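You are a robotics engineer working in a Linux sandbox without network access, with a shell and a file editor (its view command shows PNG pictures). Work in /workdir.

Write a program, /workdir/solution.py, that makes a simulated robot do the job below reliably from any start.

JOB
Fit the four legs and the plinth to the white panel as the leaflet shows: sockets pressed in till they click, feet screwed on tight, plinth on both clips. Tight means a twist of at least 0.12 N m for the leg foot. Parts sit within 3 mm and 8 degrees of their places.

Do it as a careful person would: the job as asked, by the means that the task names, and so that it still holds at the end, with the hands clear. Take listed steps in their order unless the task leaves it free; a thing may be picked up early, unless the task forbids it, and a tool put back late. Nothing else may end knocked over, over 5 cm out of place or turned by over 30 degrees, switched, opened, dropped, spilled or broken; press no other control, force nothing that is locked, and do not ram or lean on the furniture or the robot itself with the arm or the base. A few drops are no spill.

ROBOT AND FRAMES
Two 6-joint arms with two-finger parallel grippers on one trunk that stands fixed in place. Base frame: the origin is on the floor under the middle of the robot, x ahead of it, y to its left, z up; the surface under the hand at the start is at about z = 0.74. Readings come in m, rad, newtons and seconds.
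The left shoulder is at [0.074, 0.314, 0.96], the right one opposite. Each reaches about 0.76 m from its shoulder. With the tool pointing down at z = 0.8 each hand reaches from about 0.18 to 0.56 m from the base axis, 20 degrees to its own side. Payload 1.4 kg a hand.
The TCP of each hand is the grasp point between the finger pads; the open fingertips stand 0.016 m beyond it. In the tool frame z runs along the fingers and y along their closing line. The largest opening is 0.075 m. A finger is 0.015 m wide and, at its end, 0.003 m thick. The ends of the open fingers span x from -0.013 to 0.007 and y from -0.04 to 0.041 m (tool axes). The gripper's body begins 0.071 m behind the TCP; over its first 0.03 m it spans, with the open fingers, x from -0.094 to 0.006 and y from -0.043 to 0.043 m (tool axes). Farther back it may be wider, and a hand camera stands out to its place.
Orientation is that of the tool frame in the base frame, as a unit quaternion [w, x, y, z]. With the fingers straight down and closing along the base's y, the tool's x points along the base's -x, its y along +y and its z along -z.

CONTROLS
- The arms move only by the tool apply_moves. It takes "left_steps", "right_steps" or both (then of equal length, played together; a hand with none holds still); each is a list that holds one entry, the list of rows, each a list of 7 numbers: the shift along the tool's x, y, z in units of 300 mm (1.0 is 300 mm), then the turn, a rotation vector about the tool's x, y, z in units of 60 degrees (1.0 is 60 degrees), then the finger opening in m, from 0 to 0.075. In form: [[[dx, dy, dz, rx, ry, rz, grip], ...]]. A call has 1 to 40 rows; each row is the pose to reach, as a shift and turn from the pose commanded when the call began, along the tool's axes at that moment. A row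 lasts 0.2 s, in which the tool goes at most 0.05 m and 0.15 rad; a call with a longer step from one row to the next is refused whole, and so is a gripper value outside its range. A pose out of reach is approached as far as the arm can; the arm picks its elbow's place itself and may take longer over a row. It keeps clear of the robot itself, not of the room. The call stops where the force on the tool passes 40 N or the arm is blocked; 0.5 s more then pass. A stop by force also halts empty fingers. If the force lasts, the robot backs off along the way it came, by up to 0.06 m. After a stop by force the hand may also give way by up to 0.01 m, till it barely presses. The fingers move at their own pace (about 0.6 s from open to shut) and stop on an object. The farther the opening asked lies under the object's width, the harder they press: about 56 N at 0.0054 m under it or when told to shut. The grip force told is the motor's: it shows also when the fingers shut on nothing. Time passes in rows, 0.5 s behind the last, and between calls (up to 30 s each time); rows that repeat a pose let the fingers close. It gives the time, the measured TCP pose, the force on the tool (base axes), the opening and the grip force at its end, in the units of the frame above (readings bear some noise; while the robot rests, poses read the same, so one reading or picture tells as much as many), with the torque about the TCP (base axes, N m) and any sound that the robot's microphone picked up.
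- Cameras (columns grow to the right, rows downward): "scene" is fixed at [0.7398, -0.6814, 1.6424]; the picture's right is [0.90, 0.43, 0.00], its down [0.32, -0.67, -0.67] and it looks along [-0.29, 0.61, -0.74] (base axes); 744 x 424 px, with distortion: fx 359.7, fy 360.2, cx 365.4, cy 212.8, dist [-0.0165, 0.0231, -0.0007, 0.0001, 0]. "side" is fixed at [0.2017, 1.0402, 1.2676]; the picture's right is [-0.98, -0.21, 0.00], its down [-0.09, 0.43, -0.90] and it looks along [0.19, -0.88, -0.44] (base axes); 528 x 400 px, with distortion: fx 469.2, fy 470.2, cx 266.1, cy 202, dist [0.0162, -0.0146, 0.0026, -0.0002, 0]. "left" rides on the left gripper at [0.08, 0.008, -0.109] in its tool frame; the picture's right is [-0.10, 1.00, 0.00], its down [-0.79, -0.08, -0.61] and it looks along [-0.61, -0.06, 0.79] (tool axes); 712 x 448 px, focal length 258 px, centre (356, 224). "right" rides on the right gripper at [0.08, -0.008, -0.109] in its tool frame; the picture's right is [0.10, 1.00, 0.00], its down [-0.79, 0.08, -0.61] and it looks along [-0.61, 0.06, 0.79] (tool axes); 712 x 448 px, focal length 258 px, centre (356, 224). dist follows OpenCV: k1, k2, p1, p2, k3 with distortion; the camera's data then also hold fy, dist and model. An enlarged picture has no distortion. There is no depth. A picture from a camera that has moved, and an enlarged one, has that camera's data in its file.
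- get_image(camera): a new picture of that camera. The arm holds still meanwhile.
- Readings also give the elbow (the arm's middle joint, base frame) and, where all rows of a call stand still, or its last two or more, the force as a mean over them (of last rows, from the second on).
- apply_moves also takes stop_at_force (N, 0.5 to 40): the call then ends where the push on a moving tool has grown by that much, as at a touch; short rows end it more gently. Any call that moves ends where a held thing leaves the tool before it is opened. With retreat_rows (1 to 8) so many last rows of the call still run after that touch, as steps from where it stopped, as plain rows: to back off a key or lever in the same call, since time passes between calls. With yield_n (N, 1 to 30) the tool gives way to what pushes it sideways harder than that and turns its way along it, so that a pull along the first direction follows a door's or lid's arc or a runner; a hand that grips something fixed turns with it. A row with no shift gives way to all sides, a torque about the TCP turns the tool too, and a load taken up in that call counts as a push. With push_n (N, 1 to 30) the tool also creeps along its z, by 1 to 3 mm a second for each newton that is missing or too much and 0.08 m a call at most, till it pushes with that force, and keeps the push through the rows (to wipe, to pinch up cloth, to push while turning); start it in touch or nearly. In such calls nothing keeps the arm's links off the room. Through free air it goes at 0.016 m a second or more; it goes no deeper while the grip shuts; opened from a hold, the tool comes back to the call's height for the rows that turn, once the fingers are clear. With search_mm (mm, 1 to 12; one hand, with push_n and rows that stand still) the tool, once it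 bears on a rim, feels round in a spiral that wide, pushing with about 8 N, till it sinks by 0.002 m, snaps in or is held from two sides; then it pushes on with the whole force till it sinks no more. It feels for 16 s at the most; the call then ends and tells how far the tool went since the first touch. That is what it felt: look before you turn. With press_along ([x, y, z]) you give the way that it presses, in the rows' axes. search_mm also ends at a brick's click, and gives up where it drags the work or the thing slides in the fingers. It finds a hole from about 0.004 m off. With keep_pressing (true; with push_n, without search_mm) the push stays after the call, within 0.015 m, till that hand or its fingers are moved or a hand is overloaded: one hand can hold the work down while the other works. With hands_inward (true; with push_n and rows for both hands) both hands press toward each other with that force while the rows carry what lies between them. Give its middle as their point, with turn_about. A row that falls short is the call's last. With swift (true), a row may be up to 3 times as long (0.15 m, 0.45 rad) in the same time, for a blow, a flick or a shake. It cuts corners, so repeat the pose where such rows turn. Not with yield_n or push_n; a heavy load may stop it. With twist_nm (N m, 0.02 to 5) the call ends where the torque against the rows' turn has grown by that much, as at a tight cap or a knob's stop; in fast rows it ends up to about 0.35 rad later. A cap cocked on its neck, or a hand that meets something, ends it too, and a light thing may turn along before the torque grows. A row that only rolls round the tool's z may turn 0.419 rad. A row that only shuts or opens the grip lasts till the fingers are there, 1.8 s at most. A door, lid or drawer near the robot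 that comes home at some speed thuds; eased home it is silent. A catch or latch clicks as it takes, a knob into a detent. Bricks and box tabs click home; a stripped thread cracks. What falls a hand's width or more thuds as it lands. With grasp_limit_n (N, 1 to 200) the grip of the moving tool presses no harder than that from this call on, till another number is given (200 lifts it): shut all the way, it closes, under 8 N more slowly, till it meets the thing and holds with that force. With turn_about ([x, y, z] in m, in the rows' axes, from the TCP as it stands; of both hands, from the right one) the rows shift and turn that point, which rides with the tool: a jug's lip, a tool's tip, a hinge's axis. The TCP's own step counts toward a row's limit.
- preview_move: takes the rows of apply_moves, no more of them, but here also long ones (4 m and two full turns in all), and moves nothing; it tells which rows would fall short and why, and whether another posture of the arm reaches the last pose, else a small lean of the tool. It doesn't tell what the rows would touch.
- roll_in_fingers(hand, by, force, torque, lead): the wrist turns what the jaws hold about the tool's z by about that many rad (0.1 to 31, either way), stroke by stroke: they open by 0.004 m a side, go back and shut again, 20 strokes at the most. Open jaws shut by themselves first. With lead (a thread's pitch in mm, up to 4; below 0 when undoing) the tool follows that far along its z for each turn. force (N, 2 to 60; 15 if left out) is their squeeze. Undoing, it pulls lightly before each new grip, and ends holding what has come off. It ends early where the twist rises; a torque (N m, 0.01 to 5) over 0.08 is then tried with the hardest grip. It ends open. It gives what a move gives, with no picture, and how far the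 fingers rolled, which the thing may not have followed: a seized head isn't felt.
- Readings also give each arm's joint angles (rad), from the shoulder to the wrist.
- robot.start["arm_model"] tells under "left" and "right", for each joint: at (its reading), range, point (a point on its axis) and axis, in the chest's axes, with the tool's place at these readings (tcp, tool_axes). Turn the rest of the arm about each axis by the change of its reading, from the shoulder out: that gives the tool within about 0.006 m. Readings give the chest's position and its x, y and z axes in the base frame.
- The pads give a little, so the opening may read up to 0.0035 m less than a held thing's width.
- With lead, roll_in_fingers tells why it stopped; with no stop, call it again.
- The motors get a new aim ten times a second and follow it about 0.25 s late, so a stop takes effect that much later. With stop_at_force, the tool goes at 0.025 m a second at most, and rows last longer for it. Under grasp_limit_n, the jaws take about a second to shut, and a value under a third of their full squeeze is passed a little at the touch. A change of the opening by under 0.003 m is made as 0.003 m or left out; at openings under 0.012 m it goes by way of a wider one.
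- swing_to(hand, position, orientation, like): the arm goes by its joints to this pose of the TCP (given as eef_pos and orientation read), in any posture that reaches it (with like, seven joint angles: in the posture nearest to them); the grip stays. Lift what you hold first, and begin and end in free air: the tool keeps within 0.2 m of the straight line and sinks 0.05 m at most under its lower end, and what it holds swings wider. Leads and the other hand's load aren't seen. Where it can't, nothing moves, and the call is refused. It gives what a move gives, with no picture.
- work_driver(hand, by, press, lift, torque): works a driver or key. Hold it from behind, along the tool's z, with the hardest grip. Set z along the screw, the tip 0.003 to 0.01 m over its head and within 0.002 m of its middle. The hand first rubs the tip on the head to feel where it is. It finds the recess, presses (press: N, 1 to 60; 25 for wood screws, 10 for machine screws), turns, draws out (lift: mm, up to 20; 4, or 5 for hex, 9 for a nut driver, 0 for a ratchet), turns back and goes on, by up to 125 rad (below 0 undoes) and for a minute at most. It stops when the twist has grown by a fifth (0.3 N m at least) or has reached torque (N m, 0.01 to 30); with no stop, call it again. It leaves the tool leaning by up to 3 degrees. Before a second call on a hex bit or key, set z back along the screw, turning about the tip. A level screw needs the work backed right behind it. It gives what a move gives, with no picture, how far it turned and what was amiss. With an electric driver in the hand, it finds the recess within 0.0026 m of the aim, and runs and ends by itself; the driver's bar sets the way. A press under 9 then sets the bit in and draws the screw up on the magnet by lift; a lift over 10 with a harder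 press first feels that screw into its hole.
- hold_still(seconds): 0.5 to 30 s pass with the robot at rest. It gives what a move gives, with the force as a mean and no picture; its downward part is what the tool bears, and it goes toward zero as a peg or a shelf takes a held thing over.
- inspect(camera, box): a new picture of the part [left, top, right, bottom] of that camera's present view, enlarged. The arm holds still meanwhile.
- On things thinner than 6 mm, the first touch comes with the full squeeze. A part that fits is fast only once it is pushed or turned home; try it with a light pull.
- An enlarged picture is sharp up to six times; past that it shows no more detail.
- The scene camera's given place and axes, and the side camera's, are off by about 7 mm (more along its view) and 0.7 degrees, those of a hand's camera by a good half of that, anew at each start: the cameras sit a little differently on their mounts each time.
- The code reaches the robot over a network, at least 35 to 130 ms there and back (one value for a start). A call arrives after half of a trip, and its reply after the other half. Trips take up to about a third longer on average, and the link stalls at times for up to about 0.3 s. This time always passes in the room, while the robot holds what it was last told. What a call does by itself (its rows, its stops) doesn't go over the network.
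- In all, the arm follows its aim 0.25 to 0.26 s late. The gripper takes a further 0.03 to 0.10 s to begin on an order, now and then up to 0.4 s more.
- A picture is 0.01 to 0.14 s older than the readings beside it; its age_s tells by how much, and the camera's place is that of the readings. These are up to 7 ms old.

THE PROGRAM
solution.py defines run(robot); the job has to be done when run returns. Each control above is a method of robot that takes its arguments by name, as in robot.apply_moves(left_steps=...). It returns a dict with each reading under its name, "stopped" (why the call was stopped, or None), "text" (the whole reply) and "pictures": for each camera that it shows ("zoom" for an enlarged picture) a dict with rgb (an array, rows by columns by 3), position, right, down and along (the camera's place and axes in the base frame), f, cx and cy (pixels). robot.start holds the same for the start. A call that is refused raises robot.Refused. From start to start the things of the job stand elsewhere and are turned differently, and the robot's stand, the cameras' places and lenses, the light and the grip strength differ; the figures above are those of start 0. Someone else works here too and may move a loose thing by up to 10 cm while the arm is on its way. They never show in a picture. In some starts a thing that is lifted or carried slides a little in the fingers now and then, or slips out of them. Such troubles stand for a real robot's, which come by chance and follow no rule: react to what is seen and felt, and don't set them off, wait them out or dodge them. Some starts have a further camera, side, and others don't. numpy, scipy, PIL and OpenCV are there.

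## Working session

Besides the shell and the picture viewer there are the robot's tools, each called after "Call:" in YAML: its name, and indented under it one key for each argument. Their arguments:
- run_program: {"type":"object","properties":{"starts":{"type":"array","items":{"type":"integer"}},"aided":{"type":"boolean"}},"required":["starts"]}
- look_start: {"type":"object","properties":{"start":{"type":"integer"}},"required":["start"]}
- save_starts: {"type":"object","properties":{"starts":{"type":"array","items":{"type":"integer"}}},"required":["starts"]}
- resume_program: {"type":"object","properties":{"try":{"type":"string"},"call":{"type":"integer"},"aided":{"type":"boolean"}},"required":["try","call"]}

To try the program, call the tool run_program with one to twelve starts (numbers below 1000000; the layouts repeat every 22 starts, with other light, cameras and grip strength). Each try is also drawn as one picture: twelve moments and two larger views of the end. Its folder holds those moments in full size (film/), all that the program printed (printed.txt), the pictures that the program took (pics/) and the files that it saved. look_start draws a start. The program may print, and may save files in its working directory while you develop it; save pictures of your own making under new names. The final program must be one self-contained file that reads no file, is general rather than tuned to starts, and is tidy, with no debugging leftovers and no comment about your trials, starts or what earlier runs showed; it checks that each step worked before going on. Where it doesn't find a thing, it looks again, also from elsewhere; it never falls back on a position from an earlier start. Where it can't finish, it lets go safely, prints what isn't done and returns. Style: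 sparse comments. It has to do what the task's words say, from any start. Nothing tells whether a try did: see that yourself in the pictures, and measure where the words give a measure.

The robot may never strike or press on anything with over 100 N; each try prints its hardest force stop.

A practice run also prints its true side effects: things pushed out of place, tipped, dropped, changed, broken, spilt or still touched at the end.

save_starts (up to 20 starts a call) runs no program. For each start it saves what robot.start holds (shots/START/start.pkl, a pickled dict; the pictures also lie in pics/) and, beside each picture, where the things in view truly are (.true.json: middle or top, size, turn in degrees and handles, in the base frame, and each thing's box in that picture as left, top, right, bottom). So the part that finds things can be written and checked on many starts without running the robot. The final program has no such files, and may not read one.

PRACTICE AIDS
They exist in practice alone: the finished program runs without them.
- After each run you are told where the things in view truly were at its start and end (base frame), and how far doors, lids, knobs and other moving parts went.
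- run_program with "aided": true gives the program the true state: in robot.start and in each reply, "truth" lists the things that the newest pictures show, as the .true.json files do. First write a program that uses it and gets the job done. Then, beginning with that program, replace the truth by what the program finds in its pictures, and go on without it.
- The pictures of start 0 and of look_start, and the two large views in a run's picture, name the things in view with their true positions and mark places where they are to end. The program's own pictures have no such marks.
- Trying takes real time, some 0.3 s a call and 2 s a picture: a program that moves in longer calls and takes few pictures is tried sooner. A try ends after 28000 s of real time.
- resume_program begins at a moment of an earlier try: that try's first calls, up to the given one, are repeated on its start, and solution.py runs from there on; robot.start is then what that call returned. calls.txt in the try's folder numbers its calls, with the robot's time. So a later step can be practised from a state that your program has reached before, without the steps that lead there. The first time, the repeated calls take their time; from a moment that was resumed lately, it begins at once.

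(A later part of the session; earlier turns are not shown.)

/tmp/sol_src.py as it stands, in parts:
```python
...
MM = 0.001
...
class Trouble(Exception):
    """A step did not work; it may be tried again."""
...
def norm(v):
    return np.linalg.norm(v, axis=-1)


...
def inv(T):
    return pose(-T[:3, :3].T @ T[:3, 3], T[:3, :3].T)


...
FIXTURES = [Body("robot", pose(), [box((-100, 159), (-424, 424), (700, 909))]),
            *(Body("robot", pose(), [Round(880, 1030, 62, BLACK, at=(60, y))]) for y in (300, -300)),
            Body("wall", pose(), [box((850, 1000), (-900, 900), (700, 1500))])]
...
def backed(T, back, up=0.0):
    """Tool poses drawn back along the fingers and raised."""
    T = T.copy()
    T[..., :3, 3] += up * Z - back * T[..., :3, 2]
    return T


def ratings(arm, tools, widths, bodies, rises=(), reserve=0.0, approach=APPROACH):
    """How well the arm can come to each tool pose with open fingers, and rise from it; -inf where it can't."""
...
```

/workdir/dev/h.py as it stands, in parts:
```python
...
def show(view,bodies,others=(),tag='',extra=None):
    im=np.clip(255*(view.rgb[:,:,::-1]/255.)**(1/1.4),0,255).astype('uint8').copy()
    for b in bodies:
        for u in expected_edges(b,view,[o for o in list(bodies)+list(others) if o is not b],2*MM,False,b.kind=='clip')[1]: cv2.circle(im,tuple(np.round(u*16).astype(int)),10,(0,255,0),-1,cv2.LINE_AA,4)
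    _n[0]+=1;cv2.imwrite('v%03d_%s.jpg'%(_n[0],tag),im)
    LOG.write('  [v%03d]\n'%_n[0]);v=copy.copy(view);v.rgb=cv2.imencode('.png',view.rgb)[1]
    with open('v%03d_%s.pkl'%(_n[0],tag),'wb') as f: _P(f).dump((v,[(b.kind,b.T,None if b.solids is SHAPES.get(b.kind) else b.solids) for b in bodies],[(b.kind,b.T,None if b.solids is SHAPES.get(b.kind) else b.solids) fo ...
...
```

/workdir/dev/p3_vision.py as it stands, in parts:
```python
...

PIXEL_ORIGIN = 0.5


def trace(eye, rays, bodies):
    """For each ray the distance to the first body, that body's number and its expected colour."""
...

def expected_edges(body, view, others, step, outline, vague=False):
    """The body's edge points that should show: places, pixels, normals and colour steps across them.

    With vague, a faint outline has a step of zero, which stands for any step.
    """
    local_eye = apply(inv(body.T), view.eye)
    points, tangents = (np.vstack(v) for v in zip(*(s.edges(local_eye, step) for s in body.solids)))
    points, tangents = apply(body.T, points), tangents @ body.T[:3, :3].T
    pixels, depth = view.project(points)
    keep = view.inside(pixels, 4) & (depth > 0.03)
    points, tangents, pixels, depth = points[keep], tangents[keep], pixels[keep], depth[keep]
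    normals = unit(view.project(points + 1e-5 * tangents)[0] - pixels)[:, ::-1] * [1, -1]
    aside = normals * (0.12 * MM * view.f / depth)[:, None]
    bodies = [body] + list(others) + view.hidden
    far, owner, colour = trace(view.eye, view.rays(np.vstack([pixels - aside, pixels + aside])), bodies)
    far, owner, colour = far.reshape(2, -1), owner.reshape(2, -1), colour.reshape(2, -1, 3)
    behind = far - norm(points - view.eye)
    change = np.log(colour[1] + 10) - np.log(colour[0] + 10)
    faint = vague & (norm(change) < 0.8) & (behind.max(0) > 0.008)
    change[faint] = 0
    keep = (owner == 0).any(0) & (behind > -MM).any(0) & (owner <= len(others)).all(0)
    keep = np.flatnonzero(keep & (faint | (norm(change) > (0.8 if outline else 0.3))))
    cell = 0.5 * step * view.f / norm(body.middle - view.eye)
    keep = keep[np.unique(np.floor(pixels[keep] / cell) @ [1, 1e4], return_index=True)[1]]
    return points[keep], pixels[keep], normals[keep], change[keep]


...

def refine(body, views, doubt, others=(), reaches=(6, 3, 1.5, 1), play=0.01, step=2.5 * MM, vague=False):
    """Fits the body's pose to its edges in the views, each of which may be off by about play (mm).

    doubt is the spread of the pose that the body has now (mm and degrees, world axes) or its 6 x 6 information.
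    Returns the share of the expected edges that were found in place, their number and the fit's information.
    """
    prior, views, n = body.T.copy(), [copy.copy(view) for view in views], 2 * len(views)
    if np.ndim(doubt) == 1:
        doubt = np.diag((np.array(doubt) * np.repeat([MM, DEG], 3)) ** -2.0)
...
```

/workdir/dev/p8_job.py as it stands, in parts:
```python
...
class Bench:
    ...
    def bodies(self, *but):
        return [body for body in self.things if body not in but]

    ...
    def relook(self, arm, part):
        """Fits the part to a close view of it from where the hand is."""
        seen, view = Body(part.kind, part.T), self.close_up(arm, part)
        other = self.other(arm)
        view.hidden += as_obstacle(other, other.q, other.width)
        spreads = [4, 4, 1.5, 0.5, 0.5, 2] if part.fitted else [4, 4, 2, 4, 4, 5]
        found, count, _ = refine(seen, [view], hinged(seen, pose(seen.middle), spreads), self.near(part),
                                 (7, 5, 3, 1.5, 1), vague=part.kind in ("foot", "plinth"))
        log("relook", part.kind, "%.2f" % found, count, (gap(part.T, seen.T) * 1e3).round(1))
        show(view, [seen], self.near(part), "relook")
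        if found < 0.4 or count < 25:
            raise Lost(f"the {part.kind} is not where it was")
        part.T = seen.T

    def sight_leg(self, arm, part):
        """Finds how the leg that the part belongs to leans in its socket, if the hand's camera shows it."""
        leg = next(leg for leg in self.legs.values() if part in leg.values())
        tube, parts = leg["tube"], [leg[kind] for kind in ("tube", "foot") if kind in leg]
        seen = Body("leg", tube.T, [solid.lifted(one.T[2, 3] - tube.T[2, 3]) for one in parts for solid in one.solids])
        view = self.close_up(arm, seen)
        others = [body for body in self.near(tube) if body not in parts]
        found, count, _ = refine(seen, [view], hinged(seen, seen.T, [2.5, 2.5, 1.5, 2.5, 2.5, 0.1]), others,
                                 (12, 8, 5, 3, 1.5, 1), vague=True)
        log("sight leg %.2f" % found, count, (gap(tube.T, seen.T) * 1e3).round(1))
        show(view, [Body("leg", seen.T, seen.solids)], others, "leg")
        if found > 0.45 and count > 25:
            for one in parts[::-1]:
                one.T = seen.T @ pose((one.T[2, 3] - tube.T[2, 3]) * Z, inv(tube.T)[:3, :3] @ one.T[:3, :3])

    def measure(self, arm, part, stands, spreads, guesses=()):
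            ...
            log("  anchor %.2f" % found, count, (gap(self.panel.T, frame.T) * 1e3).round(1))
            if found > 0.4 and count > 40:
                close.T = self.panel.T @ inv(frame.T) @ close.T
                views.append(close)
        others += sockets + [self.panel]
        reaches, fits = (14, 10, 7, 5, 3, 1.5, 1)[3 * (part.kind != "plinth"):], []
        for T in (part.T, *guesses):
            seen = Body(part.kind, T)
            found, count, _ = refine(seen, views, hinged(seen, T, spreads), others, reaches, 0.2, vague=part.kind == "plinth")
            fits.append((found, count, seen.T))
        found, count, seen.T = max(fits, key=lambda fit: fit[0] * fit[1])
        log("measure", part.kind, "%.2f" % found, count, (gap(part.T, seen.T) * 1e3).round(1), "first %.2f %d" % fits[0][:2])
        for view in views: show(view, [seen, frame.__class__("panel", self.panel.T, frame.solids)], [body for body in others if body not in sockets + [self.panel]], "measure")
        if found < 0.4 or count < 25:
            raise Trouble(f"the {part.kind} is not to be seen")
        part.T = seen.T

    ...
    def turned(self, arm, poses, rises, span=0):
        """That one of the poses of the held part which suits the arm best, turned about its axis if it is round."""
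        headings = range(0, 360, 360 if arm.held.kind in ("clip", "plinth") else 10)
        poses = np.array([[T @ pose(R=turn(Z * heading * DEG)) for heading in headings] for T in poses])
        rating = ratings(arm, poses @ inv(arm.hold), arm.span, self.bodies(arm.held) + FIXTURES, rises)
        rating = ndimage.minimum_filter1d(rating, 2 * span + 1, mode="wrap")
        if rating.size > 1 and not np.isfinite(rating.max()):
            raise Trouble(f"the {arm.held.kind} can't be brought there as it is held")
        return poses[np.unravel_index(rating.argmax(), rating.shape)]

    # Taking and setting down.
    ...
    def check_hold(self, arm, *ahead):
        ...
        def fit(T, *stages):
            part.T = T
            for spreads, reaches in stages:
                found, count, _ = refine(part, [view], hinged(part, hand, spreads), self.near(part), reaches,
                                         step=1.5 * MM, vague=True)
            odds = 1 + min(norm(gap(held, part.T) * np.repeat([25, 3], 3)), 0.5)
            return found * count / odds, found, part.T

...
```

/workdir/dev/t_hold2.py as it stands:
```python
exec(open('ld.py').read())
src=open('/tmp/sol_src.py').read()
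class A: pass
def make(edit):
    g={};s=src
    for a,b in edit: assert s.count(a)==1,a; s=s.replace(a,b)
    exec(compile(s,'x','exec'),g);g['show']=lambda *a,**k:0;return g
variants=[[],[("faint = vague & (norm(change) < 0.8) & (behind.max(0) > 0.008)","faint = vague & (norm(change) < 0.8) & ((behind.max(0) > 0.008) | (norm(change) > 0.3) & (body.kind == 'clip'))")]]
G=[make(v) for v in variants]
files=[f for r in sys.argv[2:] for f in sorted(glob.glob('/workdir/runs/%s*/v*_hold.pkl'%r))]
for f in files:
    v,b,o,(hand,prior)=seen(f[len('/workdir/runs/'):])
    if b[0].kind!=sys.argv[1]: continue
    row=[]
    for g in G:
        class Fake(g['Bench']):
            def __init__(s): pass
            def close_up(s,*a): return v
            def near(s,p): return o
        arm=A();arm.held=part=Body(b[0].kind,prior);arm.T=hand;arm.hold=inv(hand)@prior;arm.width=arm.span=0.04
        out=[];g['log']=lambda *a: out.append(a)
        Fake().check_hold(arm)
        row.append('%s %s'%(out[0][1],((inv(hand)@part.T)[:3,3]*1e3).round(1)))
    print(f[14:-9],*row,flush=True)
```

```bash
cd /workdir/dev; python3 - <<'E'
s=open('t_hold2.py').read()
s=s.replace("""faint = vague & (norm(change) < 0.8) & ((behind.max(0) > 0.008) | (norm(change) > 0.3) & (body.kind == 'clip'))""","""faint = vague & ((norm(change) < 0.8) & (behind.max(0) > 0.008) | (norm(change) > 0.3) & (norm(change) < 1.3) & (body.kind == 'clip'))""")
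open('t_hold2.py','w').write(s)
E
python3 t_hold2.py clip 052 054_start5 > /tmp/r1 & python3 t_hold2.py clip 055 > /tmp/r2; wait; cat /tmp/r1 /tmp/r2
```

```text
052_start11/v050 0.65/70 0.66/74 [ 5.   0.5 19.4] 0.88/129 0.88/129 [ 5.1  0.5 19.2]
052_start11/v051 0.64/68 0.69/77 [ 4.4  0.  20.9] 0.73/87 0.73/90 [ 5.7  0.2 18.8]
052_start11/v058 0.65/77 0.66/79 [ 6.6  0.5 19.5] 0.82/122 0.83/126 [ 6.6  0.5 19.5]
052_start11/v059 0.54/54 0.55/54 [ 6.6  0.3 19.4] 0.82/124 0.83/127 [ 6.5  0.2 19.6]
052_start5/v052 0.82/144 0.82/144 [ 4.5  0.2 20.8] 0.92/178 0.92/178 [ 4.5  0.2 20.8]
052_start5/v053 0.79/142 0.79/142 [ 4.6  0.1 20.9] 0.86/167 0.86/167 [ 4.6  0.1 20.9]
052_start5/v056 0.77/105 0.77/105 [ 7.5 -0.3 19. ] 0.88/138 0.88/138 [ 7.5 -0.3 18.9]
052_start5/v057 0.61/64 0.64/69 [ 7.7 -0.5 17.7] 0.85/131 0.85/131 [ 7.2 -0.9 19. ]
052_start5/v064 0.73/85 0.77/91 [ 9.3  0.5 17.7] 0.93/131 0.93/131 [ 9.3  0.5 17.8]
052_start5/v065 0.70/71 0.70/71 [ 8.8 -0.  17.8] 0.92/117 0.92/117 [ 8.8  0.  17.8]
052_start7/v050 0.83/111 0.83/111 [ 5.2  1.  18.8] 0.93/140 0.93/140 [ 5.2  1.  18.8]
052_start7/v051 0.61/60 0.65/64 [ 3.6  0.8 20.1] 0.80/104 0.82/109 [ 4.9  1.2 18.1]
052_start7/v058 0.72/116 0.75/126 [ 1.7 -6.1 21.2] 0.91/185 0.91/185 [ 1.6 -6.2 21.4]
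052_start7/v059 0.74/123 0.74/123 [ 1.7 -5.9 21.1] 0.86/168 0.86/168 [ 1.8 -5.9 21. ]
052_start7/v062 0.49/48 0.49/48 [ 1.3  0.9 21.8] 0.71/101 0.72/104 [ 1.4  0.9 21.7]
052_start7/v063 0.60/74 0.60/74 [ 1.2  1.1 21.8] 0.82/141 0.82/141 [ 1.1  1.  22. ]
054_start5/v053 0.80/139 0.81/140 [ 4.5 -0.  22. ] 0.88/166 0.88/166 [ 4.5 -0.  22. ]
054_start5/v054 0.76/130 0.76/131 [ 4.8  0.  22.2] 0.84/160 0.85/164 [ 4.8  0.  22.2]
054_start5/v057 0.79/108 0.80/110 [ 6.2 -1.2 18.5] 0.92/147 0.92/147 [ 6.1 -1.2 18.6]
054_start5/v058 0.61/63 0.66/73 [ 7.1 -1.2 17.4] 0.85/130 0.85/130 [ 6.6 -1.4 18.7]
054_start5/v069 0.70/75 0.72/79 [ 8.3 -0.  18.1] 0.89/125 0.89/125 [ 8.4  0.  18.1]
054_start5/v070 0.63/61 0.68/64 [ 9.8 -0.  15.9] 0.91/130 0.91/130 [ 8.5  0.1 18.3]
055_start15/v050 0.52/45 0.58/50 [ 5.5 -1.1 16.8] 0.99/159 0.99/159 [ 4.8 -0.2 18.7]
055_start15/v051 0.71/75 0.71/75 [ 5.9 -0.2 20. ] 0.87/111 0.87/111 [ 6.  -0.2 19.9]
055_start15/v061 0.85/159 0.85/159 [-3.5  0.3 19.5] 0.89/171 0.89/171 [-3.5  0.3 19.4]
055_start15/v062 0.66/102 0.67/105 [-3.6 -0.3 19.9] 0.76/137 0.76/137 [-3.5 -0.2 19.8]
055_start15/v065 0.69/74 0.69/75 [ 4.5  0.4 19.1] 0.93/132 0.93/132 [ 4.5  0.4 19.1]
055_start15/v066 0.72/82 0.73/84 [ 4.7 -0.  19.2] 0.87/120 0.87/120 [ 4.7 -0.  19.1]
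055_start16/v052 0.53/48 0.53/48 [ 4.5  0.8 18.5] 0.76/104 0.83/114 [ 4.6  0.8 18.4]
055_start16/v053 0.46/37 0.50/39 [ 7.3  1.2 15.4] 0.59/64 0.61/64 [ 6.2  0.  17.2]
055_start16/v060 0.52/48 0.53/49 [ 1.7  0.4 19.3] 0.88/139 0.88/139 [ 1.5  0.3 19.6]
055_start16/v061 0.44/35 0.57/47 [ 6.3  0.9 12. ] 0.75/106 0.76/107 [ 2.   0.3 19.6]
055_start16/v064 0.57/57 0.57/57 [ 6.5  0.8 11.5] 0.64/74 0.81/97 [ 2.1  0.2 19.3]
055_start16/v067 0.57/59 0.62/64 [ 6.5  1.1 11.1] 0.68/85 0.82/98 [ 2.1  0.7 18.8]
055_start18/v055 0.67/70 0.69/72 [ 8.4 -0.1 17.5] 0.89/128 0.89/128 [ 8.6 -0.1 17.2]
055_start18/v056 0.72/78 0.76/81 [ 9.4 -0.1 17.5] 0.88/125 0.88/125 [ 9.5  0.  17.4]
055_start18/v063 0.70/89 0.70/89 [ 5.2 -0.1 19.2] 0.88/140 0.88/140 [ 5.3 -0.1 19.1]
055_start18/v064 0.47/41 0.57/53 [ 3.7  0.3 20.4] 0.78/110 0.80/116 [ 5.1 -0.4 18.7]
055_start4/v054 0.79/132 0.79/132 [-3.2 -0.1 18.7] 0.86/156 0.86/156 [-3.1 -0.1 18.7]
055_start4/v055 0.78/140 0.78/141 [-2.8 -0.1 19.4] 0.81/152 0.81/152 [-2.8 -0.1 19.4]
055_start4/v058 0.62/82 0.62/82 [ 0.1 -0.6 21. ] 0.80/136 0.81/136 [ 0.1 -0.6 21. ]
055_start4/v059 0.68/104 0.69/107 [ 0.3 -0.6 20.5] 0.88/171 0.88/171 [ 0.1 -0.6 20.8]
055_start4/v066 0.76/125 0.77/127 [ 1.8  0.6 20.9] 0.88/168 0.88/168 [ 1.8  0.6 20.9]
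055_start4/v067 0.58/71 0.58/71 [ 2.1  0.4 21. ] 0.82/146 0.83/150 [ 2.1  0.4 21.2]
```

```bash
cd /workdir/dev; sed -i "s/ \& (body.kind == 'clip'))/)/" t_hold2.py; python3 t_hold2.py foot 052_start5 052_start11 055_start4 055_start15 > /tmp/r1 & python3 t_hold2.py socket 054_start13 055_start4 055_start18 > /tmp/r2; python3 t_hold2.py tube 054_start13 055_start4 >> /tmp/r2; wait; cat /tmp/r1 /tmp/r2 | cut -c5-
```

```text
start5/v072 0.80/71 0.83/73 [15.8 -0.7 34. ] 0.97/103 0.97/103 [16.2 -0.7 33.5]
start5/v073 0.79/88 0.79/88 [15.6 -0.5 34.4] 0.93/120 0.93/120 [15.8 -0.5 34. ]
start5/v078 0.85/92 0.85/92 [16.8  0.6 37.3] 0.99/126 0.99/126 [16.9  0.6 37.2]
start5/v079 0.78/82 0.80/86 [16.7  1.  38.6] 0.97/129 0.97/129 [17.   1.  38.2]
start5/v086 0.63/49 0.68/58 [15.8 -0.9 40.3] 0.83/88 0.84/90 [16.2 -1.  39.7]
start5/v087 0.80/89 0.82/94 [15.  -1.2 40.6] 0.96/132 0.96/132 [15.2 -1.2 40.3]
start5/v094 0.34/16 0.79/77 [27.7 -0.9 38.1] 0.40/23 0.95/115 [27.8 -0.9 38. ]
start5/v095 0.54/41 0.60/48 [24.9 -0.4 39.3] 0.75/82 0.75/82 [26.4 -0.3 37. ]
start5/v098 0.76/81 0.76/81 [27.  -0.7 39.2] 0.93/121 0.93/121 [27.1 -0.8 38.6]
start5/v100 0.79/82 0.79/82 [17.2 -0.2 35.3] 0.99/128 0.99/128 [17.3 -0.2 35.1]
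start5/v101 0.84/95 0.85/97 [17.3 -0.4 35.1] 1.00/134 1.00/134 [17.4 -0.4 34.9]
start11/v070 0.78/66 0.78/66 [12.  -1.8 36.7] 0.98/106 0.98/106 [12.  -1.8 36.6]
start11/v071 0.78/81 0.78/82 [11.4 -0.9 37.2] 0.96/123 0.96/123 [11.6 -1.  36.9]
start11/v078 0.50/29 0.67/49 [32.  -2.4 23. ] 0.56/47 0.61/56 [31.2 -2.1 24.8]
start11/v079 0.56/40 0.57/42 [31.5 -2.1 22.9] 0.60/46 0.61/48 [31.5 -2.1 22.9]
start11/v082 0.60/55 0.61/56 [31.4 -2.1 23.3] 0.66/67 0.70/77 [31.4 -2.4 23.3]
start11/v084 0.65/54 0.65/54 [13.7  0.3 36.9] 0.87/98 0.87/98 [13.8  0.3 36.9]
start11/v085 0.71/66 0.71/66 [13.7  0.3 37.1] 0.96/119 0.96/119 [13.8  0.3 37. ]
start11/v090 0.51/30 0.52/31 [ 5.7 -1.6 40.8] 0.71/60 0.71/60 [ 5.5 -1.5 41. ]
start11/v091 0.65/50 0.65/51 [ 5.2 -1.5 41.1] 0.86/91 0.86/91 [ 5.4 -1.4 40.9]
start11/v096 0.26/9 0.00/20 [19.8  0.  34.1] 0.33/14 0.67/34 [ 2.5 -1.9 33.1]
start11/v097 0.25/8 0.74/39 [ 4.2 -1.4 35.3] 0.37/18 0.73/43 [ 0.9 -1.3 37.1]
start4/v074 0.80/79 0.80/79 [ 9.7 -0.5 38.1] 0.95/112 0.95/112 [ 9.7 -0.5 38.1]
start4/v075 0.76/70 0.77/72 [11.3 -0.1 38.5] 0.94/108 0.94/108 [11.2 -0.1 38.5]
start4/v080 0.75/75 0.81/88 [21.7  0.4 33.4] 0.93/116 0.93/116 [22.   0.4 33. ]
start4/v081 0.83/96 0.83/97 [21.3  0.3 34. ] 0.93/122 0.93/122 [21.7  0.3 33.3]
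start4/v086 0.25/6 0.77/53 [-0.8 -0.2 36.7] 0.34/12 0.83/61 [-0.8 -0.2 36.6]
start4/v087 0.78/71 0.78/71 [-0.6 -0.5 36.7] 0.81/77 0.82/78 [-0.6 -0.5 36.7]
start4/v092 0.69/52 0.70/54 [ 4.5  0.4 38.2] 0.91/92 0.91/92 [ 4.5  0.4 38.1]
start4/v093 0.69/55 0.73/61 [ 5.6 -0.1 40. ] 0.95/106 0.95/106 [ 5.7 -0.  39.9]
start15/v073 0.69/57 0.72/63 [10.3  0.3 38.9] 0.89/95 0.89/95 [10.4  0.3 38.7]
start15/v074 0.71/63 0.74/69 [10.4  0.4 39. ] 0.95/112 0.95/112 [10.5  0.5 38.9]
start15/v079 0.79/81 0.79/81 [20.1  0.6 35.3] 0.99/124 0.99/124 [20.2  0.6 35.1]
start15/v080 0.80/89 0.80/89 [20.2  1.1 35.6] 0.98/133 0.98/133 [20.3  1.1 35.3]
start15/v085 0.65/45 0.68/48 [ 1.9 -0.1 38.3] 0.90/86 0.90/86 [ 2.  -0.1 38.3]
start15/v086 0.66/49 0.69/55 [ 1.7  0.3 38.4] 0.86/86 0.86/86 [ 1.7  0.2 38.5]
start15/v091 0.64/41 0.64/42 [ 4.6  0.4 37.1] 0.87/77 0.87/77 [ 4.6  0.4 37.1]
start15/v092 0.66/51 0.67/54 [ 4.8  0.3 37.3] 0.93/104 0.93/104 [ 4.7  0.4 37.3]
start13/v002 0.78/155 0.78/155 [ 9.6 -0.1 32.6] 0.86/190 0.86/190 [ 9.6 -0.1 32.6]
start13/v003 0.71/132 0.71/132 [ 9.8 -0.1 32.8] 0.84/188 0.84/189 [ 9.8 -0.1 32.8]
start13/v008 0.78/137 0.78/137 [-5.9  0.2 32. ] 0.32/25 0.79/143 [-5.9  0.2 32. ]
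start13/v009 0.75/142 0.75/143 [-5.6 -0.2 32.2] 0.76/147 0.78/152 [-5.6 -0.2 32.2]
start13/v014 0.69/116 0.70/117 [-3.7  0.  32.3] 0.72/125 0.73/130 [-3.7  0.  32.3]
start13/v015 0.71/120 0.71/120 [-2.4 -0.5 36.2] 0.75/135 0.76/141 [-2.4 -0.6 36.2]
start13/v020 0.69/101 0.75/108 [-25.4   1.6  25. ] 0.36/30 0.78/129 [-25.   -1.2  25.8]
start13/v021 0.71/114 0.71/114 [-25.1   1.2  25.3] 0.71/114 0.71/114 [-25.1   1.2  25.3]
start13/v024 0.68/102 0.73/113 [-26.8  -0.1  28.8] 0.68/101 0.73/112 [-26.8  -0.1  28.8]
start4/v002 0.77/150 0.77/150 [16.6  0.9 27.3] 0.86/185 0.86/185 [16.7  0.9 27.3]
start4/v003 0.62/95 0.65/105 [17.9  0.3 26.8] 0.83/170 0.85/179 [17.9  0.3 26.8]
start4/v009 0.74/145 0.75/147 [ 2.9  0.7 33.7] 0.76/152 0.77/154 [ 3.   0.7 33.7]
start4/v010 0.72/137 0.74/143 [ 3.7  0.6 34.2] 0.78/163 0.80/169 [ 3.8  0.6 34.3]
start4/v015 0.85/181 0.85/182 [ 5.7  0.7 32.7] 0.85/184 0.85/184 [ 5.7  0.6 32.7]
start4/v016 0.57/80 0.79/148 [ 8.4  0.3 36.6] 0.66/109 0.88/185 [ 8.4  0.3 36.5]
start4/v023 0.74/125 0.76/128 [-23.6  -0.1  27.2] 0.48/55 0.84/159 [-23.6  -0.1  27.2]
start4/v024 0.74/135 0.75/139 [-23.2  -0.4  27.7] 0.74/135 0.75/139 [-23.2  -0.4  27.7]
start18/v002 0.78/157 0.78/160 [17.7  0.1 28.3] 0.89/207 0.89/207 [17.7  0.1 28.3]
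start18/v003 0.55/80 0.55/80 [18.1  0.1 28.4] 0.78/158 0.78/161 [18.1  0.1 28.4]
start18/v009 0.74/142 0.74/143 [ 7.2 -0.1 32.6] 0.77/152 0.80/166 [ 7.2 -0.1 32.6]
start18/v010 0.74/146 0.75/151 [ 7.8 -0.1 32.9] 0.84/189 0.85/194 [ 7.8 -0.1 32.9]
start18/v015 0.75/145 0.76/147 [ 6.5 -0.2 32.3] 0.81/170 0.82/173 [ 6.5 -0.2 32.3]
start18/v016 0.68/122 0.68/123 [ 6.6 -0.1 32.6] 0.80/172 0.80/172 [ 6.6 -0.1 32.6]
start18/v021 0.40/36 0.71/110 [-15.3   1.1  30.5] 0.45/46 0.78/132 [-15.5   0.9  30.6]
start18/v022 0.71/123 0.73/129 [-15.2   1.   30.4] 0.80/157 0.80/158 [-15.4   1.   30.5]
start18/v025 0.58/77 0.70/98 [-16.   -1.7  30.4] 0.67/101 0.78/128 [-17.1  -0.6  30.7]
start13/v029 0.97/176 0.97/176 [45.2 -0.8 86. ] 0.97/174 0.97/174 [45.2 -0.8 86.1]
start13/v030 0.82/152 0.88/171 [45.9 -0.7 86.9] 0.86/167 0.86/167 [45.7 -0.7 85.8]
start13/v035 0.56/63 0.83/127 [10.8 -0.5 96.5] 0.61/73 0.89/149 [10.8 -0.5 96.6]
start13/v036 0.87/156 0.87/156 [11.5 -0.7 97. ] 0.94/183 0.94/183 [11.6 -0.7 97. ]
start13/v041 0.89/175 0.89/175 [32.9  0.7 94.2] 0.98/212 0.98/212 [33.   0.6 94.3]
start13/v042 0.88/171 0.88/171 [34.   0.6 94.9] 0.97/210 0.97/210 [34.   0.6 94.9]
start13/v047 0.94/216 0.94/216 [67.2 -0.7 92.5] 0.95/219 0.95/219 [67.2 -0.7 92.6]
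start13/v048 0.90/200 0.90/200 [68.3 -0.4 92.9] 0.88/192 0.88/192 [68.2 -0.4 92.5]
start4/v029 0.93/135 0.93/135 [74.   1.2 65.1] 0.93/135 0.93/135 [74.   1.2 65.1]
start4/v030 0.93/135 0.93/135 [75.2  0.2 64.3] 0.93/135 0.93/135 [75.2  0.2 64.3]
start4/v036 0.70/107 0.93/181 [29.4  0.1 92.3] 0.69/100 1.00/207 [29.5  0.1 92.4]
start4/v037 0.90/177 0.90/177 [30.3  0.3 92.7] 0.97/206 0.97/206 [30.5  0.3 92.6]
start4/v042 0.91/142 0.91/142 [44.4  0.5 84.8] 0.68/89 0.95/152 [44.3  0.5 84.2]
start4/v043 0.86/164 0.86/164 [45.2  0.3 85.3] 0.89/173 0.89/173 [45.2  0.3 85.3]
start4/v048 0.64/88 0.93/177 [20.9  0.5 94.6] 0.68/100 1.00/204 [20.9  0.5 94.7]
start4/v049 0.85/156 0.86/162 [21.4  0.5 94.9] 0.93/188 0.93/188 [21.5  0.5 95. ]
```

```bash
cd /workdir/dev; python3 - <<'E'
def sub(f,a,b,n=1):
    s=open(f).read();assert s.count(a)==n,(f,a,s.count(a));open(f,'w').write(s.replace(a,b))
sub('p3_vision.py','def expected_edges(body, view, others, step, outline, vague=False):','def expected_edges(body, view, others, step, outline, vague=0.0):')
sub('p3_vision.py','With vague, a faint outline has a step of zero, which stands for any step.','Steps smaller than vague are not trusted: they are given as zero, which stands for any step.')
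sub('p3_vision.py','faint = vague & (norm(change) < 0.8) & (behind.max(0) > 0.008)','faint = (norm(change) < vague) & ((norm(change) > 0.3) | (behind.max(0) > 0.008))')
sub('p3_vision.py','step=2.5 * MM, vague=False):','step=2.5 * MM, vague=0.0):')
sub('p3_vision.py','PIXEL_ORIGIN = 0.5\n','PIXEL_ORIGIN = 0.5\n# Colour steps that may show either way round: for a part in the open, and for one in the shade of the hand.\nFAINT, SHADED = 0.8, 1.3\n')
sub('p8_job.py','vague=part.kind in ("foot", "plinth"))','vague=FAINT * (part.kind in ("foot", "plinth")))')
sub('p8_job.py','(12, 8, 5, 3, 1.5, 1), vague=True)','(12, 8, 5, 3, 1.5, 1), vague=FAINT)')
sub('p8_job.py','vague=part.kind == "plinth")','vague=FAINT * (part.kind == "plinth"))')
sub('p8_job.py','step=1.5 * MM, vague=True)','step=1.5 * MM, vague=SHADED)')
sub('p8_job.py','''        rating = ratings(arm, poses @ inv(arm.hold), arm.span, self.bodies(arm.held) + FIXTURES, rises)
        rating = ndimage.minimum_filter1d(rating, 2 * span + 1, mode="wrap")
        if rating.size > 1 and not np.isfinite(rating.max()):
            raise Trouble(f"the {arm.held.kind} can't be brought there as it is held")
        return poses[np.unravel_index(rating.argmax(), rating.shape)]
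''','''        for leeway in (0, 0.005, 0.012):
            tools = backed(poses @ inv(arm.hold), 0, leeway)
            rating = ratings(arm, tools, arm.span, self.bodies(arm.held) + FIXTURES, rises)
            rating = ndimage.minimum_filter1d(rating, 2 * span + 1, mode="wrap")
            if rating.size == 1 or np.isfinite(rating.max()):
                return poses[np.unravel_index(rating.argmax(), rating.shape)]
        raise Trouble(f"the {arm.held.kind} can't be brought there as it is held")
''')
E
grep -n "vague" p*.py h.py | cut -c1-150; sed -i "s/False,b.kind=='clip')/False,0.8*(b.kind=='clip'))/" h.py
cd ..; dev/L 055_start15 | grep -v "anchor\|correct\|swing_to\|checkpoint\|drag\|poke\|trim\|sink" | awk '/##### fit_clip \(65, 100\)/{f=1} /##### fit_foot/{f=0} f' | cut -c1-220 | head -70
```

```text
p3_vision.py:83:def expected_edges(body, view, others, step, outline, vague=0.0):
p3_vision.py:86:    Steps smaller than vague are not trusted: they are given as zero, which stands for any step.
p3_vision.py:101:    faint = (norm(change) < vague) & ((norm(change) > 0.3) | (behind.max(0) > 0.008))
p3_vision.py:132:def refine(body, views, doubt, others=(), reaches=(6, 3, 1.5, 1), play=0.01, step=2.5 * MM, vague=0.0):
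p3_vision.py:147:            points, pixels, normals, change = expected_edges(body, view, others, step, reach > 4, vague)
p8_job.py:204:                                 (7, 5, 3, 1.5, 1), vague=FAINT * (part.kind in ("foot", "plinth")))
p8_job.py:219:                                 (12, 8, 5, 3, 1.5, 1), vague=FAINT)
p8_job.py:253:            found, count, _ = refine(seen, views, hinged(seen, T, spreads), others, reaches, 0.2, vague=FAINT * (part.kind == "plinth"))
p8_job.py:398:                                         step=1.5 * MM, vague=SHADED)
##### fit_clip (65, 100) t487 t533
plan clip value 2.20 left [0.2757 0.365  0.7492] lean 1 tilt 46 None
relook clip 0.97 137 [  1.6  -1.5   1.4 -10.   -7.5   1.7]
  [v057]
grasp miss [ 0.3  4.4  4.9 10.5  3.6  5.6] open 0.074
  width 0.0 0.042
!!!!! the fingers missed the clip
panel 1.00 622 [ 0.   1.1  0.2 -0.6  0.6 -0.2]
leaflet 0.96578705
stock [('foot', 0.87, [0.582, -0.401, 0.761], 0), ('foot', 0.8, [0.594, -0.32, 0.763], 0), ('foot', 0.72, [0.303, -0.43, 0.764], 1), ('foot', 0.61, [0.278, -0.304, 0.765], 1), ('clip', 0.97, [0.282, 0.322, 0.75], 1)] [ 0
##### fit_clip (65, 100) t603 t637
plan clip value 2.16 left [0.2821 0.3216 0.7496] lean 1 tilt 46 None
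  #507 t661 apply_moves  left hand out of reach, approached as far as the arm can: row 4 (row 4: the arm would meet the robot's body; short by 0.004 m and 0.035 rad)
!!!!! the left arm was stopped: fell short
panel 0.99 648 [-0.1  0.2  0.5 -0.3 -0.6  0.5]
leaflet 0.9509476
stock [('foot', 0.87, [0.279, -0.304, 0.764], 1), ('foot', 0.83, [0.58, -0.401, 0.764], 1), ('foot', 0.8, [0.594, -0.32, 0.763], 1), ('foot', 0.72, [0.304, -0.431, 0.765], 1), ('clip', 0.92, [0.282, 0.322, 0.749], 1)] [ 
##### fit_clip (65, 100) t705 t739
plan clip value 1.94 left [0.2824 0.3221 0.7494] lean 1 tilt 0 [0.4101 0.3964 0.74  ]
relook clip 0.97 127 [  1.    0.   -0.6  18.2 -15.    4.3]
  [v060]
grasp miss [-1.6 -0.7 -1.4 -0.5  4.  -2.2] open 0.075
  width 0.0408 0.042
hold 0.85/159 0.85/159 [ 0.9 -1.3  2.5 -6.3 -7.8 17. ]
  [v061]
hold 0.66/102 0.67/105 [ 0.6  0.1 -0.4  0.1 -5.8  3.5]
  [v062]
set down [-3.5451 -1.2488  1.0369]
relook clip 0.97 127 [-0.5 -1.   0.6 -7.  -5.2  2.6]
  [v063]
plan clip value 3.24 left [0.4095 0.4    0.7495] lean 1 tilt 35 None
relook clip 0.98 122 [-0.2  0.3 -0.7  3.5 -5.1  2. ]
  [v064]
grasp miss [-1.5  1.5 -0.6  2.4  5.1  2.1] open 0.074
  width 0.0397 0.042
hold 0.69/74 0.69/75 [ 0.4  0.5  1.  -2.1 -0.4  4.2]
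  [v065]
hold 0.72/82 0.73/84 [-0.4 -0.3 -0.1  1.1 -0.1 -5.4]
  [v066]
seat tube 0.94 158 [-0.4 -1.4 -0.7  0.7  1.8  0. ]
  [v067]
seat tube 0.81 109 [-0.1 -0.1 -0.6 -2.  -2.4 -0. ]
  [v068]
  slid [-0.2 -0.2  3.8] [ 0.2 -0.2  1.9]
  press [-1.9  1.5 -0.7] [ 5.6 -2.9  2.4]
relook clip 0.66 84 [ -0.9   0.1  -0.1  -1.   -4.  -14.8]
  [v069]
measure clip 0.74 186 [-0.2  0.1 -0.4 -3.6 -3.4 -1.9] first 0.74 186
  [v070]
  [v071]
clip off -0.9570291192552909
```

```bash
cd /workdir; dev/L 055_start15 | grep -v "anchor\|correct\|swing_to\|checkpoint\|drag\|poke\|trim \|sink" | awk '/##### tighten/{f=1} f' | grep -v "grasp miss\|width\|apply_moves {" | cut -c1-200 | sed -n '1,200p' | grep -v "^  \[v" | awk '/##### fit_plinth/{g=1} g||/tightening|twist|draw/' | head -130
```

```text
tightening 2.15 ('right', 'holder tilt 54', 'turner tilt 64')
  twist 0.11 0.23 12 13.0 [ 1.1 -0.1 -1.6]
  twist 0.31 0.32 12 10.7 [ 1.8  0.1 -0.7]
  twist 0.27 0.32 12 11.2 [ 2.6 -1.2 -0.1]
tightening 2.33 ('left', 'holder tilt 46', 'turner tilt 56')
  twist -0.02 0.10 12 13.1 [ 3.2 -1.3  1.1]
  twist 0.12 0.24 12 7.8 [ 1.1 -1.3  1.7]
  twist 0.26 0.30 14 8.9 [5.6 0.7 1.9]
  twist 0.25 0.45 14 15.4 [7.  0.3 1.7]
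tightening 2.39 ('right', 'holder tilt 46', 'turner tilt 40')
  twist 0.10 0.24 12 13.2 [ 0.9 -1.4 -0.4]
  twist 0.42 0.42 12 9.3 [ 1.4 -1.7  1.1]
  twist 0.33 0.49 12 11.1 [ 1.8  1.  -0.6]
tightening 2.42 ('right', 'holder tilt 46', 'turner tilt 48')
  twist 0.00 0.10 12 12.9 [ 0.1 -1.2 -1.1]
  twist 0.15 0.19 12 9.0 [-0.   1.3 -3. ]
  twist 0.36 0.43 14 11.8 [ 1.   1.  -2.3]
  twist 0.29 0.44 14 11.4 [ 1.4  0.5 -1.1]
##### fit_plinth None t1935 t1945
draw 0.84 -> 2.48 ('right', (-95, -100), array([-0.05,  0.  ,  0.  ]), array([-0.0397, -0.0105,  0.    ,  0.    ,  0.    , -0.1092]))
sight leg 0.69 111 [-3.1  0.5  0.4 -6.7 -2.5  0. ]
  drawn 2.5 [-38.3211   0.6484   0.3108] [ 5.1 -1.8  0.7]
  drawn 3.3 [-38.6045   0.754    0.0331] [-1.  -0.8  2.5]
  drawn 4.1 [-38.6618   1.0332   0.1733] [-0.8 -0.8  3.4]
  drawn 4.8999999999999995 [-53.6352   1.4805   0.4319] [-2.4 -0.8  0.9]
route 0.0017 0.0143 10
panel 1.00 412 [  6.1  -8.2   0.1   0.4   0.2 -68.3]
draw -6.70 -> 2.44 ('right', (-95, -100), array([0.01 , 0.005, 0.   ]), array([-0.0268, -0.0126,  0.    ,  0.    ,  0.    , -0.182 ]))
route -0.0054 0.0218 10
sight leg 0.73 119 [ -3.4   0.1   0.8  -6.4 -14.2   0. ]
  drawn 2.5 [0.8255 0.7775 0.4375] [-1.1 -1.9 -2.5]
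  drawn 3.3 [1.1112 0.6101 0.332 ] [ 0.4 -1.9 -3.4]
  drawn 4.1 [1.4552 0.6135 0.2751] [ 0.9 -2.2 -2.2]
  drawn 4.8999999999999995 [1.3817 0.7129 0.1565] [-0.1 -1.8 -3.6]
  drawn 5.699999999999999 [1.6869 0.6744 0.3709] [ 3.3 -2.3 -4. ]
  drawn 6.499999999999999 [2.1381 0.7113 0.1289] [-0.1 -1.1 -2.5]
  drawn 7.299999999999999 [16.7068  6.544   0.0806] [ 5.2 -0.2 -3.4]
route -0.0070 0.0074 3
panel 1.00 417 [-1.4  0.6  0.   1.6  1.2  7.3]
draw -6.58 -> 2.50 ('left', (-95, 100), array([-0.02 , -0.005,  0.   ]), array([-0.0356, -0.0097,  0.    ,  0.    ,  0.    , -0.107 ]))
sight leg 0.70 111 [-1.4 -2.   0.4 -7.1  9.8 -0. ]
  drawn 2.5 [-9.4157 -4.0036  0.3735] [7.  1.2 0.4]
  drawn 3.3 [-9.862  -4.1124  0.4894] [2.6 1.  2.4]
  drawn 4.1 [-9.8661 -4.1084  0.4893] [0.7 1.5 2.3]
  drawn 4.8999999999999995 [-19.6174  -4.6167   0.1527] [-3.2  2.7  2.8]
route 0.0022 0.0151 10
panel 1.00 438 [ 0.4 -0.3  1.  -2.7 -2.7 -7.4]
measure clip 0.67 168 [  0.1   0.6  -0.8   0.1   2.1 -46. ] first 0.67 168
clip off -2.801548978197196
relook clip 0.00 0 [0. 0. 0. 0. 0. 0.]
!!!!! the clip is not where it was
panel 1.00 578 [-0.3  0.4  0.1 -1.   2.6  1. ]
leaflet 0.95952415
stock [] [ 0.4523 -0.5203  0.8172]
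##### fit_plinth None t2127 t2162
draw 2.56 -> 2.96 None
measure clip 0.63 146 [-0.   0.5 -1.   1.2  0.9 -0.1] first 0.63 146
clip off -2.808727256164614
relook clip 0.00 0 [0. 0. 0. 0. 0. 0.]
!!!!! the clip is not where it was
panel 0.99 619 [ 0.2 -0.3  0.7  0.4  2.3  0.8]
leaflet 0.9632846
stock [] [ 0.4525 -0.5206  0.819 ]
##### fit_plinth None t2244 t2278
draw 2.56 -> 2.96 None
measure clip 0.68 169 [ 0.1  0.6 -0.7  0.7  2.1  0.4] first 0.68 169
clip off -2.7872672250185704
route -0.0051 0.0160 10
relook clip 0.75 57 [-1.5 -1.8 -0.  -1.4 -0.1  1.1]
relook clip 0.61 45 [-2.5 -2.3 -0.2 -1.1  0.7  1.3]
route 0.0007 0.0122 10
measure clip 0.70 171 [ 0.4 -0.7 -0.7 -0.2  7.1 16.5] first 0.70 171
clip off 1.0197436505854856
measure clip 0.77 190 [-0.1  0.  -0.7  2.   6.3 -7.2] first 0.77 190
clip off -1.367342010810158
plinth grasp right 2 2.527865834872796 2.3238873048731197
relook plinth 0.92 123 [  4.2   1.   -0.4   2.2 -30.9   2.9]
  #1513 t2361 apply_moves  stopped in row 7 (right hand): the held thing left the tool; the commanded pose is now the measured one
!!!!! a part slipped out of the fingers
panel 1.00 567 [-0.3  0.3  0.2  0.1  1.  -1.5]
leaflet 0.9534901
stock [] [ 0.4534 -0.5196  0.8185]
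##### fit_plinth None t2406 t2439
draw 2.55 -> 2.95 None
measure clip 0.69 176 [ 0.3 -0.8 -0.5  0.6  3.9 -2.3] first 0.69 176
clip off 0.890742371048804
measure clip 0.80 183 [-0.1 -0.2 -0.8  0.1  5.7 -0.6] first 0.80 183
clip off -1.3988734344879532
plinth grasp right 2 1.7301113792322285 2.335286974310817
relook plinth 0.93 79 [  3.5   2.1  -0.3  11.  -22.8   3.8]
weigh 5.42 [ -3.   -9.5   7.1  -6.4 -12.    6. ] [ 1. -1. -1.  1.  1. -1.]
weigh 5.32 [-3.5 -7.8  1.7 -2.1 -9.5 -1. ] [ 1. -1. -1.  1.  1.  1.]
carry 0.010432744007535582
weigh 6.45 [-1.  -8.9 13.1 -9.  -4.7  3.7] [ 1. -1.  1. -1. -1. -1.]
measure plinth 0.81 724 [  0.7  -2.8   2.3 -11.9  -6.5   2.8] first 0.81 724
plinth off [19.5768  1.0293 37.0064] [-0.0516 -0.4638  0.4132]
  trimmed [ 1.5  0.5 34.5] [ 0.3483 -0.7219  0.0062]
  lowered [-1.9 -2.3 20.3] [-5.2 -1.7 -0.4]
  trimmed [ 2.2  1.2 34.4] [ 0.1552 -0.9952  0.0659]
  lowered [-3.  -1.4 12.5] [-4.  -1.7 -5.2]
measure plinth 0.83 630 [ 0.9 -1.2  0.9 -6.9  6.4 -5.3] first 0.83 626
plinth off [-1.9107 -2.5184 13.4077] [-1.3431  1.4998 -0.3299]
  trimmed [1.9 0.6 4.4] [ 0.1994 -1.0494  0.1823]
  lowered [1.3 1.7 1. ] [-2.8 -0.9 -3.2]
  stood [1.4 4.3 2.1] [3.1 0.8 6.7]
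measure plinth 0.88 685 [ -0.3  -2.7  -1.1 -11.9   9.7  -2.3] first 0.88 685
plinth off [ 0.4153 -0.526   1.0161] [ 0.1055 -0.2973  0.2871]
measure clip 0.74 156 [  0.   -0.3   0.4  -0.    2.2 -48.8] first 0.74 156
clip off -1.9061828221640158
  head [  -3.3182 -100.7584   30.9688]
measure clip 0.85 173 [-0.5  0.5 -0.1  5.5  2.3 26.8] first 0.85 173
clip off 0.1385582770412183
  head [ -2.8956 101.0994  30.1498]
```

```bash
cd /workdir; for r in 055_start4 055_start18 054_start5 054_start11 054_start13; do echo $r; dev/L $r | grep "^draw \|drawn\|^panel" | grep -v checkpoint| awk '/^draw/{f=1} f' | cut -c1-170 | awk '/drawn/{l=$0;next} {if(l)print l;l="";print}' | head -9; done; dev/L 055_start4 | grep -B8 -A3 "!!!!!" | grep -v "anchor\|^  \[v" | cut -c1-250; grep -B6 -A6 -m1 "hardest at 40" runs/055_start18/log.txt | cut -c1-220
```

```text
055_start4
draw 1.59 -> 2.66 ('right', (-95, -100), array([-0.04 ,  0.015,  0.   ]), array([-0.0283,  0.0034,  0.    ,  0.    ,  0.    , -0.119 ]))
  drawn 5.699999999999999 [-49.9098  15.137    0.7589] [-4.5  0.1  0.7]
panel 0.99 424 [  1.   -2.8  -0.1   1.   -0.2 -19.9]
draw 2.80 -> 3.20 None
055_start18
draw -inf -> 2.30 ('right', (-95, -100), array([-0.05 ,  0.015,  0.   ]), array([-0.0362,  0.0007,  0.    ,  0.    ,  0.    , -0.1391]))
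  drawn 4.1 [-46.5094  12.7841   1.3298] [ 4.5  2.3 -3.8]
panel 0.94 404 [  1.9   0.4   0.1   2.1  -0.9 -18.8]
draw 2.42 -> 2.82 None
054_start5
draw -inf -> 1.91 ('left', (-95, -100), array([-0.04,  0.03,  0.  ]), array([-0.0271,  0.0148,  0.    ,  0.    ,  0.    , -0.1554]))
  drawn 3.6000000000000005 [-35.6755  30.9368   1.0393] [ 3.1 -4.2 -4.1]
panel 0.99 459 [ 0.7  1.4 -0.5 -0.3 -0.3 15.3]
draw -inf -> 2.03 ('left', (-95, -100), array([-0.01,  0.01,  0.  ]), array([-0.029 ,  0.0231,  0.    ,  0.    ,  0.    , -0.1766]))
  drawn 1.5 [-4.6958  8.3157  5.4556] [ 1.3 -2.8 -2.4]
panel 0.99 460 [-1.1 -1.  -0.2  0.8 -1.   0.8]
draw 2.07 -> 2.47 None
054_start11
draw -inf -> 2.37 ('left', (-95, -100), array([-0.05,  0.03,  0.  ]), array([-0.0365,  0.0133,  0.    ,  0.    ,  0.    , -0.1624]))
  drawn 4.300000000000001 [-52.4192  33.2961   0.9965] [2.2 1.  2.8]
panel 0.86 414 [-2.2  2.3  0.2 -0.5 -3.6 19.4]
draw 2.28 -> 2.68 None
panel 1.00 315 [-0.3 -0.8  0.2 -4.7 -1.  -2.1]
054_start13
draw 2.05 -> 2.52 ('left', (-95, -100), array([-0.04,  0.02,  0.  ]), array([-0.0276,  0.0078,  0.    ,  0.    ,  0.    , -0.1229]))
  drawn 3.6000000000000005 [-39.5134  22.5047   0.3452] [-0.3  3.   1.9]
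panel 0.89 401 [-1.2 -0.  -0.2 -0.1 -1.1 10.7]
draw 2.66 -> 3.06 None
panel 1.00 325 [ 0.3 -0.8  0.6 -1.4  1.   0.2]
##### fit_socket (-95, 100) t313 t214
plan socket value 3.04 right [0.2532 0.1751 0.7612] lean 27 tilt 45 None
  #237 t314 swing_to {'hand': 'left', 'like': [1.082, 0.848, 0.0, 1.054, 0.857, 1.546, 0.049]} 
  #240 t321 swing_to {'hand': 'right', 'like': [-0.752, -0.449, 0.0, 1.812, 1.127, 1.567, -0.019]} 
relook socket 0.80 179 [ 2.  -0.6  0.3  1.6 -1.7  1.1]
  correct [ 3.7 -0.6 -0.2 -4.  -0.9 -6.4] [ -6.4   6.  -11.    8.6  -2.4   0.6]
  #246 t332 apply_moves  right hand out of reach, approached as far as the arm can: row 2 (row 2: the arm would meet the robot's body; short by 0.007 m and 0.017 rad)
!!!!! the right arm was stopped: fell short
== checkpoint 249 fault
  #251 t334 swing_to {'hand': 'right', 'like': [1.159, 0.81, 0.0, 1.422, 0.6, 1.159, -1.639]} 
  #255 t339 swing_to {'hand': 'right', 'like': [1.126, 0.695, 0.0, 1.3, 0.853, 1.157, -1.67]} 
```

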